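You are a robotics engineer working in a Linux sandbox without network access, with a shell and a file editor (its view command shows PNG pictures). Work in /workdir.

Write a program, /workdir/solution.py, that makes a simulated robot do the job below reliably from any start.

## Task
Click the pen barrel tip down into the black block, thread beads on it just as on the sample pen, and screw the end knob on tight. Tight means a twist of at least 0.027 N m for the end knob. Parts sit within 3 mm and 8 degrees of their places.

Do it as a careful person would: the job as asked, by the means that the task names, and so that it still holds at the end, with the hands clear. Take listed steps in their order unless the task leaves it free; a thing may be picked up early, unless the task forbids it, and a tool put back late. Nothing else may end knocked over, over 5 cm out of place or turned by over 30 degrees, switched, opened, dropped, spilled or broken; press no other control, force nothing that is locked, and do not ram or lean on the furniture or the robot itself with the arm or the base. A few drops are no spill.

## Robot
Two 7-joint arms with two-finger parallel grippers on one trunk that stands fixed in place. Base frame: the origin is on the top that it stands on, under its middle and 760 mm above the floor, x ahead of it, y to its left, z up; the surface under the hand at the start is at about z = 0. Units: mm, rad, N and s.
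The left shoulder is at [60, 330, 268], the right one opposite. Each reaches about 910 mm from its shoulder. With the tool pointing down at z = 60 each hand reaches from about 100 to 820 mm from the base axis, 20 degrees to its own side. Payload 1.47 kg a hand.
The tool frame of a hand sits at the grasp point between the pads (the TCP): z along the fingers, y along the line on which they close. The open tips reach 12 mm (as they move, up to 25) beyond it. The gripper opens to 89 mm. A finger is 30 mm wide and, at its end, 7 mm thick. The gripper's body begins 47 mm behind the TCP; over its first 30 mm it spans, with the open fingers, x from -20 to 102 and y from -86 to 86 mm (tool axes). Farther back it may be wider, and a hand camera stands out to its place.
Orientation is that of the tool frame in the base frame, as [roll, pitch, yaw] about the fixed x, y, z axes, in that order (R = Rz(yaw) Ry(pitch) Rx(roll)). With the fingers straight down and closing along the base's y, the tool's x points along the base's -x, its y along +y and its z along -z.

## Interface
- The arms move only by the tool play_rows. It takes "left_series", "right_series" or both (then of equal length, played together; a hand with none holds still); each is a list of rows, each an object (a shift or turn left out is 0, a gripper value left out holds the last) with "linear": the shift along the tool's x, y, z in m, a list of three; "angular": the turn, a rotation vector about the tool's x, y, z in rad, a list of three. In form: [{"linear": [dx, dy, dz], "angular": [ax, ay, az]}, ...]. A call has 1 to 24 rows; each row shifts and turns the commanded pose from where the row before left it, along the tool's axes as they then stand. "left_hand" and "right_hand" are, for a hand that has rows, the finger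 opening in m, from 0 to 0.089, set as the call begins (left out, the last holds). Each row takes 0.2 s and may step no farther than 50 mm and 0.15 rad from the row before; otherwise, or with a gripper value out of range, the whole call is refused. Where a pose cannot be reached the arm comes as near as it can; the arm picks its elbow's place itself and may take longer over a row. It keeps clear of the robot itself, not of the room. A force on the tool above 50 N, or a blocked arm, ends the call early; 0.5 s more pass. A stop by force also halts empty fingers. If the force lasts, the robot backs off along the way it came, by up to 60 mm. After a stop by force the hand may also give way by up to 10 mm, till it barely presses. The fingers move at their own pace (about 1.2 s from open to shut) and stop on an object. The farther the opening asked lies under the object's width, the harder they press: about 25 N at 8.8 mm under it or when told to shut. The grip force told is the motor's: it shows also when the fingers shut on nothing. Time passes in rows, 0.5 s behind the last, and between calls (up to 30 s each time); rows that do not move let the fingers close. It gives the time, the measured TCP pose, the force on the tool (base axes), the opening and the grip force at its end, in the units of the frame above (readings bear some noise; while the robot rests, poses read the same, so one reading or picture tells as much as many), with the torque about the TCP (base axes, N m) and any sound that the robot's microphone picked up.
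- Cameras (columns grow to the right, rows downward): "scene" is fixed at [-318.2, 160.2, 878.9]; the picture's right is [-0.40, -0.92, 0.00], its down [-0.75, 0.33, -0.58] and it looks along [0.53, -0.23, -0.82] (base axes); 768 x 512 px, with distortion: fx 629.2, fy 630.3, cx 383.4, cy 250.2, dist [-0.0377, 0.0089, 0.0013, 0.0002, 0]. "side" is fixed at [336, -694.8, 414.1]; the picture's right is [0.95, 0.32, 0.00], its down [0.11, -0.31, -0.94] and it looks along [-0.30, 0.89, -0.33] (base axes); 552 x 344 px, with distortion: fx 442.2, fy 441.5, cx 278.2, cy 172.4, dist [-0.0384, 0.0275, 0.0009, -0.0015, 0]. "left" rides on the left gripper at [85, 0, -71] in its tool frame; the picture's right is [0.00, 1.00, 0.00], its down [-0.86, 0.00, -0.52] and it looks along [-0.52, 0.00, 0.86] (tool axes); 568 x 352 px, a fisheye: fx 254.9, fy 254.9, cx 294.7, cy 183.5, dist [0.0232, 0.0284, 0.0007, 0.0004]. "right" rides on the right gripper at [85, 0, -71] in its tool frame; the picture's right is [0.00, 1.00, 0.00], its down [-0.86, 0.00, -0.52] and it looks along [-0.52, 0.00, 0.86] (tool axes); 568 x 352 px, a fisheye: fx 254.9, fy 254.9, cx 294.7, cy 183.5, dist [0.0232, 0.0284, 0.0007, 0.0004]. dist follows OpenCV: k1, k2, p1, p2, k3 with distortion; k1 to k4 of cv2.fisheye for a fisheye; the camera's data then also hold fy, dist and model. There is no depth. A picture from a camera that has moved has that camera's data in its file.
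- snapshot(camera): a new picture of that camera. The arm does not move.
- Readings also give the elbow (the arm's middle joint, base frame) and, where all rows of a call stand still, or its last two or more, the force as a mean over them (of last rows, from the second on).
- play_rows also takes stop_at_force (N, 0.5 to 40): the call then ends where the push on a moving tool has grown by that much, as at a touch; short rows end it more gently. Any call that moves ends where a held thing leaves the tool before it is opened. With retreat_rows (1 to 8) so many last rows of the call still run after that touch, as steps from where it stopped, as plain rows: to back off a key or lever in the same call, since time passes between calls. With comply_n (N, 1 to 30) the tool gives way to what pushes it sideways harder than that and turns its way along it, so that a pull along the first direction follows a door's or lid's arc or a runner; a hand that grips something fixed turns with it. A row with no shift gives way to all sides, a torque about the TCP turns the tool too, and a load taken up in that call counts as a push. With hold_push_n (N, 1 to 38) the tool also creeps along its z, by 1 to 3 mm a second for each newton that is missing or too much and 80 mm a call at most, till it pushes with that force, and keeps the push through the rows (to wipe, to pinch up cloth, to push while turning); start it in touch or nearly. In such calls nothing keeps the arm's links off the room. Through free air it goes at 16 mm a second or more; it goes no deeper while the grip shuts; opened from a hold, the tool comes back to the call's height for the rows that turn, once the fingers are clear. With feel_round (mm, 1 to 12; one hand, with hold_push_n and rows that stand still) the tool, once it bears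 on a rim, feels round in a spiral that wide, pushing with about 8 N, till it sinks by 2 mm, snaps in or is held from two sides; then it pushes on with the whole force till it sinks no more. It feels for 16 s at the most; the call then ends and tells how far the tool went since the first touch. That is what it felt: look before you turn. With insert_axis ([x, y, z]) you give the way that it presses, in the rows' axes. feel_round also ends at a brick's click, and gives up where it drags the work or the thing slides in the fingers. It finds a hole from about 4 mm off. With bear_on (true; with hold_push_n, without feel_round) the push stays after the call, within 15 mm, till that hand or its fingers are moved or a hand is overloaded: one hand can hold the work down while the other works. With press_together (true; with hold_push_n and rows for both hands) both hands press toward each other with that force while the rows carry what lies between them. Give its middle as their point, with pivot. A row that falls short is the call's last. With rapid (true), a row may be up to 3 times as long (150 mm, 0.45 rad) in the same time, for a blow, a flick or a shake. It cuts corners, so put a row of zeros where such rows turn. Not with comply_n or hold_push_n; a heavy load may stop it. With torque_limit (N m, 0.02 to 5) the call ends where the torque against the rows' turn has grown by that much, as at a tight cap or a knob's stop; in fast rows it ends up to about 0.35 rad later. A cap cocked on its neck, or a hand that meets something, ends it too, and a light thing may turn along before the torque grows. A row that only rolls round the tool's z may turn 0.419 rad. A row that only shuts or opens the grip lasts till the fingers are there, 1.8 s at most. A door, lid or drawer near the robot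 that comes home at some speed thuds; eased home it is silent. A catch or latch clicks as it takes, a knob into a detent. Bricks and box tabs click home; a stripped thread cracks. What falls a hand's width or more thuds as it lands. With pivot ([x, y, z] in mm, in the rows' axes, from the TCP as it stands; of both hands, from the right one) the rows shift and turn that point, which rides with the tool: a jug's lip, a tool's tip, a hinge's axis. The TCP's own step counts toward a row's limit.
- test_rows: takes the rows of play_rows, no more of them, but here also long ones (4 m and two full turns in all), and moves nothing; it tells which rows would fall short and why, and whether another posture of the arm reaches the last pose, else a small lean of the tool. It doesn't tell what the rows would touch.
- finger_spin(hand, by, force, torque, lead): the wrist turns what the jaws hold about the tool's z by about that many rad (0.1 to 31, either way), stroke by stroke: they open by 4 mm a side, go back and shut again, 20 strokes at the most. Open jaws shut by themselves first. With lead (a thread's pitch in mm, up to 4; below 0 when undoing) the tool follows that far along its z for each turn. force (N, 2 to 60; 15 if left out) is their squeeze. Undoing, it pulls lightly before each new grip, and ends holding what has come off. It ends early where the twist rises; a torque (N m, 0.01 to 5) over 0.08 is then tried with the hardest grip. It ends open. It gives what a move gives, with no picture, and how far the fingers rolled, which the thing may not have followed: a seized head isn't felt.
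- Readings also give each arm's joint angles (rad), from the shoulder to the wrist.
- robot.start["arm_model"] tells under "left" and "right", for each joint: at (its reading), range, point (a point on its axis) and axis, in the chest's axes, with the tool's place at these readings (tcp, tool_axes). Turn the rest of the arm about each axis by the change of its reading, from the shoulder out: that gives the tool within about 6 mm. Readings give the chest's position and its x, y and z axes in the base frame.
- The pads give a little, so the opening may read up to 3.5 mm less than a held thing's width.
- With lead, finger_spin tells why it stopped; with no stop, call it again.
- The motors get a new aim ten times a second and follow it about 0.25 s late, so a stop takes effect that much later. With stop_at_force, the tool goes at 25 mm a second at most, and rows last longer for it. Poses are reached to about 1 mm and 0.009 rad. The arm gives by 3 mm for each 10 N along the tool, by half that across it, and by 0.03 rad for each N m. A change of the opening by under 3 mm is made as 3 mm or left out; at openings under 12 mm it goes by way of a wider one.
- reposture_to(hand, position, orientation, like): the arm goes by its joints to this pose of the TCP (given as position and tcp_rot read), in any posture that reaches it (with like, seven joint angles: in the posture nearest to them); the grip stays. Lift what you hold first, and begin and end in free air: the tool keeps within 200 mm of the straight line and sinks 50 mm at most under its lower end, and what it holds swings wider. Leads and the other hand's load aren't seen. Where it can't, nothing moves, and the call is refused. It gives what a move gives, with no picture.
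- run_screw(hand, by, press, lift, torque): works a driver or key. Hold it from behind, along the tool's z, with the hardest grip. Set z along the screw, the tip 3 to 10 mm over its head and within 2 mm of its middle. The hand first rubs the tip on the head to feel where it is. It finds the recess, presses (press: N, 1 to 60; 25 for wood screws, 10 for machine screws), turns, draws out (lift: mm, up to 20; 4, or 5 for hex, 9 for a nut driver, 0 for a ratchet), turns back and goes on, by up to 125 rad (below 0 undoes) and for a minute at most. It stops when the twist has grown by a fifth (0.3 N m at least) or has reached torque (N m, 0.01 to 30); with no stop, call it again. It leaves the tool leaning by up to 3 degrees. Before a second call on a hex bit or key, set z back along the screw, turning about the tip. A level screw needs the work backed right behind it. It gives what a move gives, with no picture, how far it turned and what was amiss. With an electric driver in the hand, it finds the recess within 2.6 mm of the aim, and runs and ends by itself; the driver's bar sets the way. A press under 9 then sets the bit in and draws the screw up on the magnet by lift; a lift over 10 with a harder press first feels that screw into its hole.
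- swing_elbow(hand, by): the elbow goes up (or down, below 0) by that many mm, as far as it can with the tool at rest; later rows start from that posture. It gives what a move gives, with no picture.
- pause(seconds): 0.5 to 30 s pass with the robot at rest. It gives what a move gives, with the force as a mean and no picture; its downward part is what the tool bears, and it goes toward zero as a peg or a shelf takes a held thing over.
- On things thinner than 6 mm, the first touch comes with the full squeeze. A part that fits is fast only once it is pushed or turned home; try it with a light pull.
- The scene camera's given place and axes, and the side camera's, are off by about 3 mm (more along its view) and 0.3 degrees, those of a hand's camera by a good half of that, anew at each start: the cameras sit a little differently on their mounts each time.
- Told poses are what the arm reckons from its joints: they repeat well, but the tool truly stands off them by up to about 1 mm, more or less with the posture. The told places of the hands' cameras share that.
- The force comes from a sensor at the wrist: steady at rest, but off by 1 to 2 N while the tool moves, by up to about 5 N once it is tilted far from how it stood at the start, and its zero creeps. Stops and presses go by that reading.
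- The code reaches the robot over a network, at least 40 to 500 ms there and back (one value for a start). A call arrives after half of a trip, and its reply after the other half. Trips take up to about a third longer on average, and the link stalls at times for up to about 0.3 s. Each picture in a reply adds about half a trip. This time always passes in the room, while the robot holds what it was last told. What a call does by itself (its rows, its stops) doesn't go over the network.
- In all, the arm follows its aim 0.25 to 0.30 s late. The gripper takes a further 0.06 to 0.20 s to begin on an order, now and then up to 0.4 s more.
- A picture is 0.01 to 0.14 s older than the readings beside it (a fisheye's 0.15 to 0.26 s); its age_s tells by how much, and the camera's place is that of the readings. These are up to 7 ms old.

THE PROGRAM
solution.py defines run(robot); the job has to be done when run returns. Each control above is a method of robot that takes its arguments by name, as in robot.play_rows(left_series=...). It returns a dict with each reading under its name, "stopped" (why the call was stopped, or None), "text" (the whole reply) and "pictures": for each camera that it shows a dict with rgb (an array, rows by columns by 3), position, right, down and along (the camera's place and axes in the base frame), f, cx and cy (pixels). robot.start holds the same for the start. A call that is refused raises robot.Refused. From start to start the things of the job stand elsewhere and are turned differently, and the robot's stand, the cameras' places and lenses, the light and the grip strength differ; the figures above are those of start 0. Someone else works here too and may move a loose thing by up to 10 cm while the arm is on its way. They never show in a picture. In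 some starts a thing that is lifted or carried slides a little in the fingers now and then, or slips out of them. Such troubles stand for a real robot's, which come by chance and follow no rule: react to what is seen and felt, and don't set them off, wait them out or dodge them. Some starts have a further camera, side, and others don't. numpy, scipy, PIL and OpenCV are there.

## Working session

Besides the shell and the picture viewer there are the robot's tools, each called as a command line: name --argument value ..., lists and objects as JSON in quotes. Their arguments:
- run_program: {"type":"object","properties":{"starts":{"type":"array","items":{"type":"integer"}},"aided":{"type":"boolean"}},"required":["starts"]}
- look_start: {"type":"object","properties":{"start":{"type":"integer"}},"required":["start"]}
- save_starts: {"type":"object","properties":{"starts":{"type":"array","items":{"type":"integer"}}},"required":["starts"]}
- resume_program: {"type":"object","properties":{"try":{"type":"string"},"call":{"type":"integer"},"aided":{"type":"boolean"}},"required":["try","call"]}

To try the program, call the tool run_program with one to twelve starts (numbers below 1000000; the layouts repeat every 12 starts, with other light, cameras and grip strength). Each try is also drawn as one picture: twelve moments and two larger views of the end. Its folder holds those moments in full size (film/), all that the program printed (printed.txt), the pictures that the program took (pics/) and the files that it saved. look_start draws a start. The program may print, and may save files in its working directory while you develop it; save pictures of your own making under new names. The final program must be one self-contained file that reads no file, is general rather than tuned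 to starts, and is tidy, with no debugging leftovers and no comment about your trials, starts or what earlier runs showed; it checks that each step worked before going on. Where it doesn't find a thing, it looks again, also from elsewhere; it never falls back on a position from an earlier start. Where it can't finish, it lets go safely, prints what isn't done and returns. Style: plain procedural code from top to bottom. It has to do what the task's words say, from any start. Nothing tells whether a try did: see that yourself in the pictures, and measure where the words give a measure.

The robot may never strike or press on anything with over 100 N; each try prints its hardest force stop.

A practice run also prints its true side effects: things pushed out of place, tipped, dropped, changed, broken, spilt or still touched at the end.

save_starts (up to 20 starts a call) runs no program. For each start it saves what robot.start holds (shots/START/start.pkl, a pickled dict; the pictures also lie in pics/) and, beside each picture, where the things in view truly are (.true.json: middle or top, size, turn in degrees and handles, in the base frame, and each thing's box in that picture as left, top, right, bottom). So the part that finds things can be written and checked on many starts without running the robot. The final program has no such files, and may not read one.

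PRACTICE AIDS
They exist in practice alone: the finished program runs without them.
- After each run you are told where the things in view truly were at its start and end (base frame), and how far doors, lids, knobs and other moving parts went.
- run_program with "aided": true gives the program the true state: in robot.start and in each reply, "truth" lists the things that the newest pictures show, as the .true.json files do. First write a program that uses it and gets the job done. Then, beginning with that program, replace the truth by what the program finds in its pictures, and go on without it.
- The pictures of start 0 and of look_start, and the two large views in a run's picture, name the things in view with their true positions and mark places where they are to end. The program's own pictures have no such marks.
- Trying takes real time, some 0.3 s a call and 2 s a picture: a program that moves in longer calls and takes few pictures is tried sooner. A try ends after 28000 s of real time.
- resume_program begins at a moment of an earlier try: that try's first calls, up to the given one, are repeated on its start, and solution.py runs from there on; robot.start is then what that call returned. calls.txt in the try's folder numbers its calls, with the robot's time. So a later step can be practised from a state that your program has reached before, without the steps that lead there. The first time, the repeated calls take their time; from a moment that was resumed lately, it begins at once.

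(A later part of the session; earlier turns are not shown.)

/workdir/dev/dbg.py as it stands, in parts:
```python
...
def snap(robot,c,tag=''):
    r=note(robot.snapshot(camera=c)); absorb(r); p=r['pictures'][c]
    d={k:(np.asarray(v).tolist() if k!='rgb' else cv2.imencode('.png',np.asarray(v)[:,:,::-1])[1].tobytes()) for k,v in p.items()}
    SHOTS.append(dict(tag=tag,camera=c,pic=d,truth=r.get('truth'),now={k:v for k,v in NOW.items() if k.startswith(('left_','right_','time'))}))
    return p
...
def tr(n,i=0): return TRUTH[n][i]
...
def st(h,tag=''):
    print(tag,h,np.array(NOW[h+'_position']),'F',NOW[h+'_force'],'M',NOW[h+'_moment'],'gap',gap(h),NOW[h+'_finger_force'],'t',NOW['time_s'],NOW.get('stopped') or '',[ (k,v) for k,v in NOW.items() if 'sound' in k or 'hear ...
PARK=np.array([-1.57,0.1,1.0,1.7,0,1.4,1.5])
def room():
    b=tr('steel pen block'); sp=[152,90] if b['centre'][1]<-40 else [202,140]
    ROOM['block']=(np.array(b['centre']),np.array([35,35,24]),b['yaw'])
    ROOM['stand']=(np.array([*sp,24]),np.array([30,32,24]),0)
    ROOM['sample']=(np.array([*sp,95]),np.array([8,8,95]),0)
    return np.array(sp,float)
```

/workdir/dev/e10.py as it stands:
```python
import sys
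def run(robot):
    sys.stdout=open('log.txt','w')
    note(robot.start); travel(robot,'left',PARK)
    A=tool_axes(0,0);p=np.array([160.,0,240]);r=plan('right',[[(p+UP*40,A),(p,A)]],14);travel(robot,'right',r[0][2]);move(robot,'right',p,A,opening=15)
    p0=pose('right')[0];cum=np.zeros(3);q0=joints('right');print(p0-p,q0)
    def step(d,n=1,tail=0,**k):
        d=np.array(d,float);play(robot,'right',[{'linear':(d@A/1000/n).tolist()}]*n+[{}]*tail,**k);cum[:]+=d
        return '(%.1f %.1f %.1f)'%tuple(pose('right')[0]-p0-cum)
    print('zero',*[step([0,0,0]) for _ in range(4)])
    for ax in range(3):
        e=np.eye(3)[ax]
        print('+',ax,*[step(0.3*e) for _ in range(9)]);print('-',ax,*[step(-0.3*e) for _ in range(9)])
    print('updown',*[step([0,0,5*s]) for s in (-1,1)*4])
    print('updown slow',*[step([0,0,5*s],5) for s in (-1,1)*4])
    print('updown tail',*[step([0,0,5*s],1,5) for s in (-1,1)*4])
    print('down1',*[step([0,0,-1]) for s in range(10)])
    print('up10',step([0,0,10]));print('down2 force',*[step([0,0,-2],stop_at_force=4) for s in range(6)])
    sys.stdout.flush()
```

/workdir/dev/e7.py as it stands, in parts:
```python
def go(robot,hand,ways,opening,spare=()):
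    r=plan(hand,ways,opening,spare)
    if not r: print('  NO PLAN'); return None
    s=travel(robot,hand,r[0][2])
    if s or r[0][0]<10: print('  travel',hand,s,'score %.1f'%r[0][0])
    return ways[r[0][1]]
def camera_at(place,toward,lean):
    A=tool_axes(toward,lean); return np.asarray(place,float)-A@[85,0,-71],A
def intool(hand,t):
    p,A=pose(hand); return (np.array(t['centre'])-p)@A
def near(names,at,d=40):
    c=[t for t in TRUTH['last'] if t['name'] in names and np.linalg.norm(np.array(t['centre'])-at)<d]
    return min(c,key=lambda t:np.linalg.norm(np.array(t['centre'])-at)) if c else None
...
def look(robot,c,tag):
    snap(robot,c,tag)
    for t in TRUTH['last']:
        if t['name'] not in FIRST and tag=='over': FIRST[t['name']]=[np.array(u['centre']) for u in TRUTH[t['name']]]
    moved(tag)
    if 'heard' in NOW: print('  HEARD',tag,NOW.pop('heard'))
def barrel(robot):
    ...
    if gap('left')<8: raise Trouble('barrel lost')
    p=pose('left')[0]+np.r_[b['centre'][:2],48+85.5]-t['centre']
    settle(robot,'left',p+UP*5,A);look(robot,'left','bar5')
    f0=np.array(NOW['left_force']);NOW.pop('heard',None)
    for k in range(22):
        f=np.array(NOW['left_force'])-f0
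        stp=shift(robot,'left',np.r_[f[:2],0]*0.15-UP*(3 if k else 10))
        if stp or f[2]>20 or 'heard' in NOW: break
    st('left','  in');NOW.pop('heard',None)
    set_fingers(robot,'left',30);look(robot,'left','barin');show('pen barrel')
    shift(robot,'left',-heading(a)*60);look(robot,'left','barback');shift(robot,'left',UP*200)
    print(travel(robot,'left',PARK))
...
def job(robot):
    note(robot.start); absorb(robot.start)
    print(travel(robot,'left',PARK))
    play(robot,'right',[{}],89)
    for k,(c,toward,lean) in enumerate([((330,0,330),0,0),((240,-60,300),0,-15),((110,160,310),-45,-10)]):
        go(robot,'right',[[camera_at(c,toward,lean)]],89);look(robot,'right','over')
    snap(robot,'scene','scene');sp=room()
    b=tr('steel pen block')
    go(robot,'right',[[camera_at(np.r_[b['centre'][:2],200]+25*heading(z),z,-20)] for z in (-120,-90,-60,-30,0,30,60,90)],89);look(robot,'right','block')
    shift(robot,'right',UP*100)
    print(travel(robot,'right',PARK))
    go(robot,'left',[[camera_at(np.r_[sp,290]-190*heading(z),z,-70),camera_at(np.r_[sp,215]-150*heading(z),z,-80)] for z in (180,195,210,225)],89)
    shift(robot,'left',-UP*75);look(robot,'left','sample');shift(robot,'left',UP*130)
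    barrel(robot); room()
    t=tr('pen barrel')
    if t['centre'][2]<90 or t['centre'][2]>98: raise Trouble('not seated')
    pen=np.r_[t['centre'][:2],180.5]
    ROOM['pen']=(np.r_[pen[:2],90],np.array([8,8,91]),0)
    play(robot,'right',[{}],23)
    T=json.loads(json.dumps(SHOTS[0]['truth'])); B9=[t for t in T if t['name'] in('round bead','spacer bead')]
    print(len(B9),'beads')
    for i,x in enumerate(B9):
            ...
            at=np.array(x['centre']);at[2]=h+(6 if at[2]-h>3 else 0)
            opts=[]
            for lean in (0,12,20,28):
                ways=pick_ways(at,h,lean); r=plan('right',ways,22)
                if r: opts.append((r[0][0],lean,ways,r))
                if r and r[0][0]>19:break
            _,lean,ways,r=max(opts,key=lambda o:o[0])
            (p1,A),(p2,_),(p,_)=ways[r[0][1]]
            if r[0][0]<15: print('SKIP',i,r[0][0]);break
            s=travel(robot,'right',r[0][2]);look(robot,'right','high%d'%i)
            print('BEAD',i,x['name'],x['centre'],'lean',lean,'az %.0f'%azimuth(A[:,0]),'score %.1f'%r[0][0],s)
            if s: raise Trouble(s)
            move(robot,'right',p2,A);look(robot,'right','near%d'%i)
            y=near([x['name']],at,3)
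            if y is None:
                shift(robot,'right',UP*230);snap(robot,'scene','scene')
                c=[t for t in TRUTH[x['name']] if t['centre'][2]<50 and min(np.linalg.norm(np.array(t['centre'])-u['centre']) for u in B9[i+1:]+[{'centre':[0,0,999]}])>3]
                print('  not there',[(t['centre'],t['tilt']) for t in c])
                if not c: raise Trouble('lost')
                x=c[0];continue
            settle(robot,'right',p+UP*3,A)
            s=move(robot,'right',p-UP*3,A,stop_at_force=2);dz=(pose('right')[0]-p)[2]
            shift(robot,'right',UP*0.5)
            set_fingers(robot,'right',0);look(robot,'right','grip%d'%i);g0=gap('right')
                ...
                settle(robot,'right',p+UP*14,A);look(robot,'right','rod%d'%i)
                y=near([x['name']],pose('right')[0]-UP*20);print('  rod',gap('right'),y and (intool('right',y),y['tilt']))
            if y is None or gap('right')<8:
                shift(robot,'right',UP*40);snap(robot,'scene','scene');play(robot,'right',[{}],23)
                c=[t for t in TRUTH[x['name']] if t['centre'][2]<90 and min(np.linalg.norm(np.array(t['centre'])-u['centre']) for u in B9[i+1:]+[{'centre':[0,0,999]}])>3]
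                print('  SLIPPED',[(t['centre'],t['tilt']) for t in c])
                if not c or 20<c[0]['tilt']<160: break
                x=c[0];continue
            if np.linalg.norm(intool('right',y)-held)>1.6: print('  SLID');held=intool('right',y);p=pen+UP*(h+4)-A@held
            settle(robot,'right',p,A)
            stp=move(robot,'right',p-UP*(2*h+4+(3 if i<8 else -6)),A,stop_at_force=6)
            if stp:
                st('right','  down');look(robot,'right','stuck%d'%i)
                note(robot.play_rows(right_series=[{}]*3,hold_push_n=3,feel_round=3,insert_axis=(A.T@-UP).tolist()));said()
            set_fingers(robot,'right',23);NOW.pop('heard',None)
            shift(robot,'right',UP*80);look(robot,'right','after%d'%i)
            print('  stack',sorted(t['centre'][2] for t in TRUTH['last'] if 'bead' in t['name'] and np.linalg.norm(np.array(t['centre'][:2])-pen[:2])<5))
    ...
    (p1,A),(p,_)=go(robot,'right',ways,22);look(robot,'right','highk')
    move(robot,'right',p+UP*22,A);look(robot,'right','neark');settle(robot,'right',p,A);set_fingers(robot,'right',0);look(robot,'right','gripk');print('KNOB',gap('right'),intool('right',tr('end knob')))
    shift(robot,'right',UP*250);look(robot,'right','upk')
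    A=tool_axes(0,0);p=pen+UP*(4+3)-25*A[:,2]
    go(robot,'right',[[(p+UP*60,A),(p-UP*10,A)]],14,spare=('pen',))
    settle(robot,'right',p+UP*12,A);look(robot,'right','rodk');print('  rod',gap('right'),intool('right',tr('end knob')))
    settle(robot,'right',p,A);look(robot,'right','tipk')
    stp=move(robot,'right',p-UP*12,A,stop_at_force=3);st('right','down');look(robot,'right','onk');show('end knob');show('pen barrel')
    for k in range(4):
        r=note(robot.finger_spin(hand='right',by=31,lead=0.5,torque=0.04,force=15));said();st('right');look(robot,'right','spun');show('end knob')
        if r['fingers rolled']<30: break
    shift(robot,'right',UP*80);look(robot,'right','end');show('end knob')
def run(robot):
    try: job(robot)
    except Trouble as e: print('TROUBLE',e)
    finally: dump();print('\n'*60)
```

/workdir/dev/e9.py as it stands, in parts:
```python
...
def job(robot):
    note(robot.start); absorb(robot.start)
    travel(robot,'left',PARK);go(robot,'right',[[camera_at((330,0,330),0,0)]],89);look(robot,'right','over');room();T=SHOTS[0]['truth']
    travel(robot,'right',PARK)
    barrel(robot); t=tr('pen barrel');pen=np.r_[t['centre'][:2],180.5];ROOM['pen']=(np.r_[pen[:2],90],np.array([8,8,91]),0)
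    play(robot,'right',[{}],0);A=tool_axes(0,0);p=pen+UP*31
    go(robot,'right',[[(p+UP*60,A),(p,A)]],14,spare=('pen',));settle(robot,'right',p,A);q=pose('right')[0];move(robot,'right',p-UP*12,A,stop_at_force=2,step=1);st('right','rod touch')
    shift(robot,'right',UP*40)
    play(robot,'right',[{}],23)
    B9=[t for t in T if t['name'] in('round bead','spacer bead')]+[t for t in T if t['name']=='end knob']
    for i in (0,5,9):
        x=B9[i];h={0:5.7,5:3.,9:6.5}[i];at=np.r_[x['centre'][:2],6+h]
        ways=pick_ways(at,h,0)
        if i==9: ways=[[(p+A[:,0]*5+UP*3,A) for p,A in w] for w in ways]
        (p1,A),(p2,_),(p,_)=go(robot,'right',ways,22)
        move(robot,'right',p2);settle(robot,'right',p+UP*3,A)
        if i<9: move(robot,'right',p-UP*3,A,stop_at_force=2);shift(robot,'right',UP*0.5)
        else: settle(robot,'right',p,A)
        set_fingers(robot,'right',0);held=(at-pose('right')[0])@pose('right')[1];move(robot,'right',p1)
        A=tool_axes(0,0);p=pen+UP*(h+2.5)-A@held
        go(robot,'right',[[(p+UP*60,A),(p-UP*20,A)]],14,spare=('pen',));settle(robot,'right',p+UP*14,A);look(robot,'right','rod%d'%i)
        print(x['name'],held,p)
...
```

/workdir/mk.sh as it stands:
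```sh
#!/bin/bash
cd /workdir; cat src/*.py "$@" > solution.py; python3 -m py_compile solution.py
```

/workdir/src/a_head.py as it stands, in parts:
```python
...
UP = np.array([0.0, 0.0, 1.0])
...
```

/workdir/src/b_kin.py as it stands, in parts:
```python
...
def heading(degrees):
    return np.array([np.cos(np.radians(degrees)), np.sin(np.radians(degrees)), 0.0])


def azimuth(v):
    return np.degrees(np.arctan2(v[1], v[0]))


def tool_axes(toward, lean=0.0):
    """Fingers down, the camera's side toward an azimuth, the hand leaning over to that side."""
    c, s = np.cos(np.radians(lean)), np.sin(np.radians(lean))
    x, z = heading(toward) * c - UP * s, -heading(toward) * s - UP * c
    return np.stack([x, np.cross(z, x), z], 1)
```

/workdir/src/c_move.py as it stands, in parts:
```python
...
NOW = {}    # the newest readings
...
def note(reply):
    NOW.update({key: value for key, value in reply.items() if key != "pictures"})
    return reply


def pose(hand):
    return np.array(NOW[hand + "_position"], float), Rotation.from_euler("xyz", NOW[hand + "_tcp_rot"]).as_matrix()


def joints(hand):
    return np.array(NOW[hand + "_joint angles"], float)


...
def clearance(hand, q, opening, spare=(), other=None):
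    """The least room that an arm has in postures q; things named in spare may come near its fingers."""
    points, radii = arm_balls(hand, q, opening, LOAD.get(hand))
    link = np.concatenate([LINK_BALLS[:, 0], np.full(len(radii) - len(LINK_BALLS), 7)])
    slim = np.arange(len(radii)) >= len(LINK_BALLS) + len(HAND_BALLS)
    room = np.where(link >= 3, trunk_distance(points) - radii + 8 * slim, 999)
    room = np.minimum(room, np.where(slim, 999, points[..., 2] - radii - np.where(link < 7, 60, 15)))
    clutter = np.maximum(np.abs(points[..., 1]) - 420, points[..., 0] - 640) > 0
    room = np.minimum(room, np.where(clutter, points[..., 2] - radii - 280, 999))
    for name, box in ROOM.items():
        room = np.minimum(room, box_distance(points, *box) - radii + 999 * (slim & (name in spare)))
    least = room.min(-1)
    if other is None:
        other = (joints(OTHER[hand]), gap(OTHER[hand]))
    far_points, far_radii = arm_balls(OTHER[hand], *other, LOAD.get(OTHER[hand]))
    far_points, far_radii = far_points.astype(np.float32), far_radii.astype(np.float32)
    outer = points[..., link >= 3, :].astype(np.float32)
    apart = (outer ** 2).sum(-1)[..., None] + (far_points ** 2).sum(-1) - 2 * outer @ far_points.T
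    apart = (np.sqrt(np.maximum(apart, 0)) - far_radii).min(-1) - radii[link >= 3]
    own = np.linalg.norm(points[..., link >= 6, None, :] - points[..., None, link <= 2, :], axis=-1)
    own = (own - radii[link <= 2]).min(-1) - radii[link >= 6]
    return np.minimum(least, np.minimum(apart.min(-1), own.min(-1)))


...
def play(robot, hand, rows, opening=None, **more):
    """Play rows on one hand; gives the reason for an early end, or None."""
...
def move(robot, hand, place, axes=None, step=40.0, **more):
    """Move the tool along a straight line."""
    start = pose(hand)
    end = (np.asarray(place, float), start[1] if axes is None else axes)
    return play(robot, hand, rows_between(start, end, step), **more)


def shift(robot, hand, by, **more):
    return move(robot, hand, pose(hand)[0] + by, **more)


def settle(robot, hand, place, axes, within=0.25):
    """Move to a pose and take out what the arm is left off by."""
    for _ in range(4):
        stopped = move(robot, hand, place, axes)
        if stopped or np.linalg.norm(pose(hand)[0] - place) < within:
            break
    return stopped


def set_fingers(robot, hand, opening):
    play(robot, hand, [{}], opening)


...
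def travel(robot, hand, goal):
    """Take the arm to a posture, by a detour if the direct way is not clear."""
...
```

View /workdir/v/m1.png

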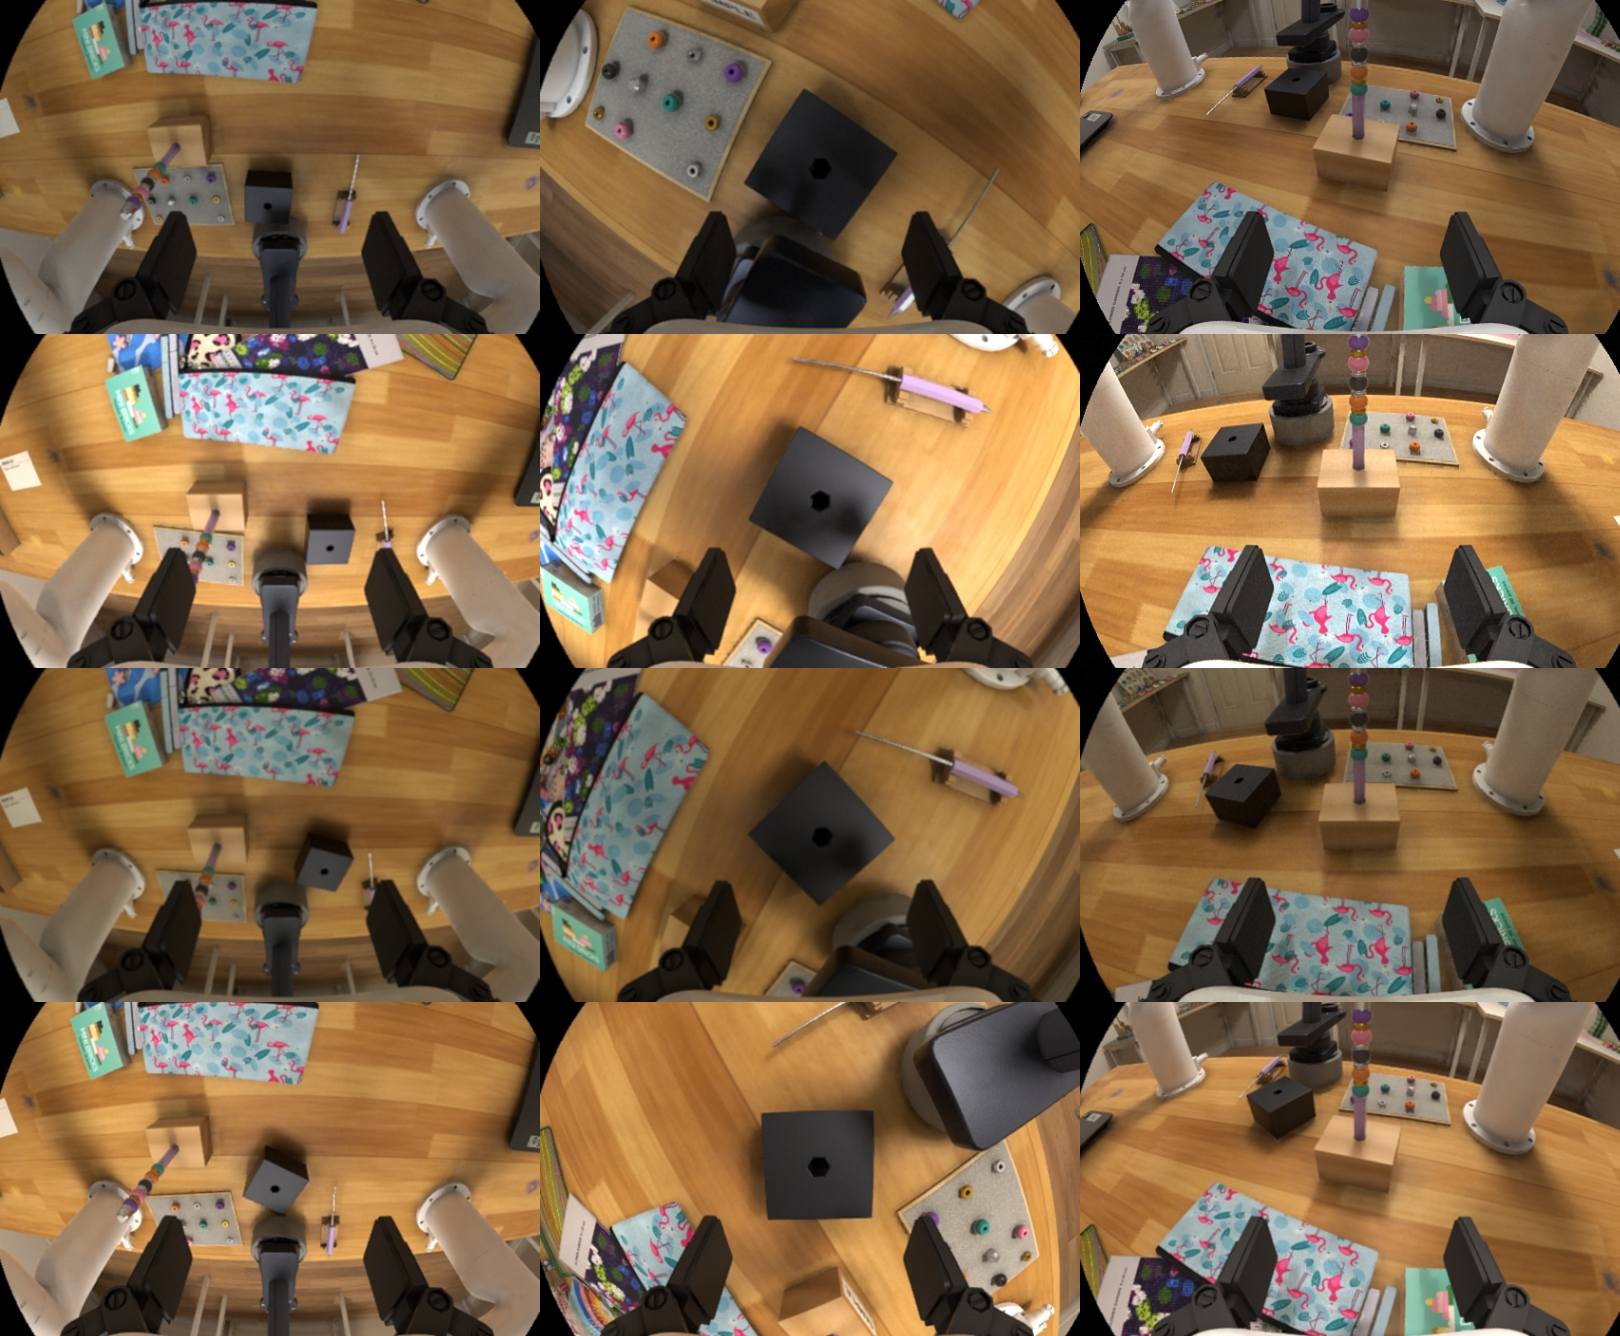

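```bash
cd /workdir && python3 - <<'E'
s=open('src/c_move.py').read()
a=s.index("def settle(");b=s.index("def set_fingers")
s=s[:a]+'''def settle(robot, hand, place, axes, **more):
    """Come down to a pose in two legs: the arm ignores very short moves, so the second leg takes out the first's miss."""
    return move(robot, hand, place + 3 * UP, axes, **more) or move(robot, hand, place, axes, **more)


'''+s[b:]
s=s.replace("np.minimum(apart.min(-1), own.min(-1)))","np.minimum(apart.min(-1) - 10, own.min(-1)))")
open('src/c_move.py','w').write(s)
s=open('dev/e7.py').read()
a=s.index("    for k,(c,toward,lean) in enumerate(");b=s.index("    barrel(robot); room()")
s=s[:a]+'''    go(robot,'right',[[camera_at((330,0,330),0,0)]],89);look(robot,'right','over')
    play(robot,'right',[{}],23)
    go(robot,'right',[[camera_at((120,-50,400),z,-13)] for z in (170,180,190)],23);look(robot,'right','over')
    snap(robot,'scene','scene');sp=room()
    for zs in ((-50,-40,-30),(0,10,-10)):
        w=go(robot,'right',[[camera_at(np.r_[sp,285]+175*heading(z),z,62),camera_at(np.r_[sp,185]+175*heading(z),z,62)] for z in zs],23)
        move(robot,'right',*w[1]);look(robot,'right','sample');move(robot,'right',*w[0])
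    print(travel(robot,'right',PARK))
    look(robot,'left','cal89');play(robot,'left',[{}],25)
    b=tr('steel pen block')
    go(robot,'left',[[camera_at(np.r_[b['centre'][:2],260],z,-13)] for z in (-120,-90,-60,-30,0,30,60,90,120,150,180)],25);look(robot,'left','block')
'''+s[b:]
s=s.replace("    st('left','  in');NOW.pop('heard',None)\n","    st('left','  in');NOW.pop('heard',None)\n    s=shift(robot,'left',-UP*4);st('left','  home')\n")
s=s.replace("for k in range(4):\n        r=note(robot.finger_spin(hand='right',by=31,lead=0.5,torque=0.04,force=15))","for k in range(6):\n        r=note(robot.finger_spin(hand='right',by=31,lead=0.5,torque=0.04,force=15))")
s=s.replace("        if r['fingers rolled']<30: break\n","""        if r['stopped'] or r['fingers rolled']<15: break
    print(r['text'])
    p,A=pose('right');move(robot,'right',p,tool_axes(60,0));set_fingers(robot,'right',0);st('right')
    for k in range(12):
        play(robot,'right',[{'angular':[0,0,0.08]}]);r=note(robot.pause(seconds=1));look(robot,'right','turn')
        print(k,'%.1f'%azimuth(pose('right')[1][:,0]),NOW['right_moment'],tr('end knob')['yaw'],tr('pen barrel')['yaw'],tr('end knob')['centre'][2],tr('steel pen block')['yaw'])
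    set_fingers(robot,'right',23)
""")
s=s.replace("def run(robot):\n","import sys\ndef run(robot):\n    sys.stdout=open('log.txt','w')\n").replace("print('\\n'*60)","sys.stdout.flush()")
s=s.replace("if r[0][0]<15: print('SKIP'","if r[0][0]<12: print('SKIP'")
s=s.replace("if np.linalg.norm(intool('right',y)-held)>1.6: print('  SLID');","if np.linalg.norm(intool('right',y)-held)>2.6: print('  SLID');")
s=s.replace("    except Trouble as e: print('TROUBLE',e)\n","    except Exception as e:\n        import traceback;print('TROUBLE',traceback.format_exc())\n")
s=s.replace("            y=near([x['name']],at,3)\n","            y=near([x['name']],at,3)\n            if np.linalg.norm(pose('right')[0]-p2)>4: print('SKIP stuck',joints('right'),joints('left'));move(robot,'right',p1);break\n")
open('dev/e7.py','w').write(s)
E
./mk.sh dev/dbg.py dev/e7.py
```

```text
(no output)
```

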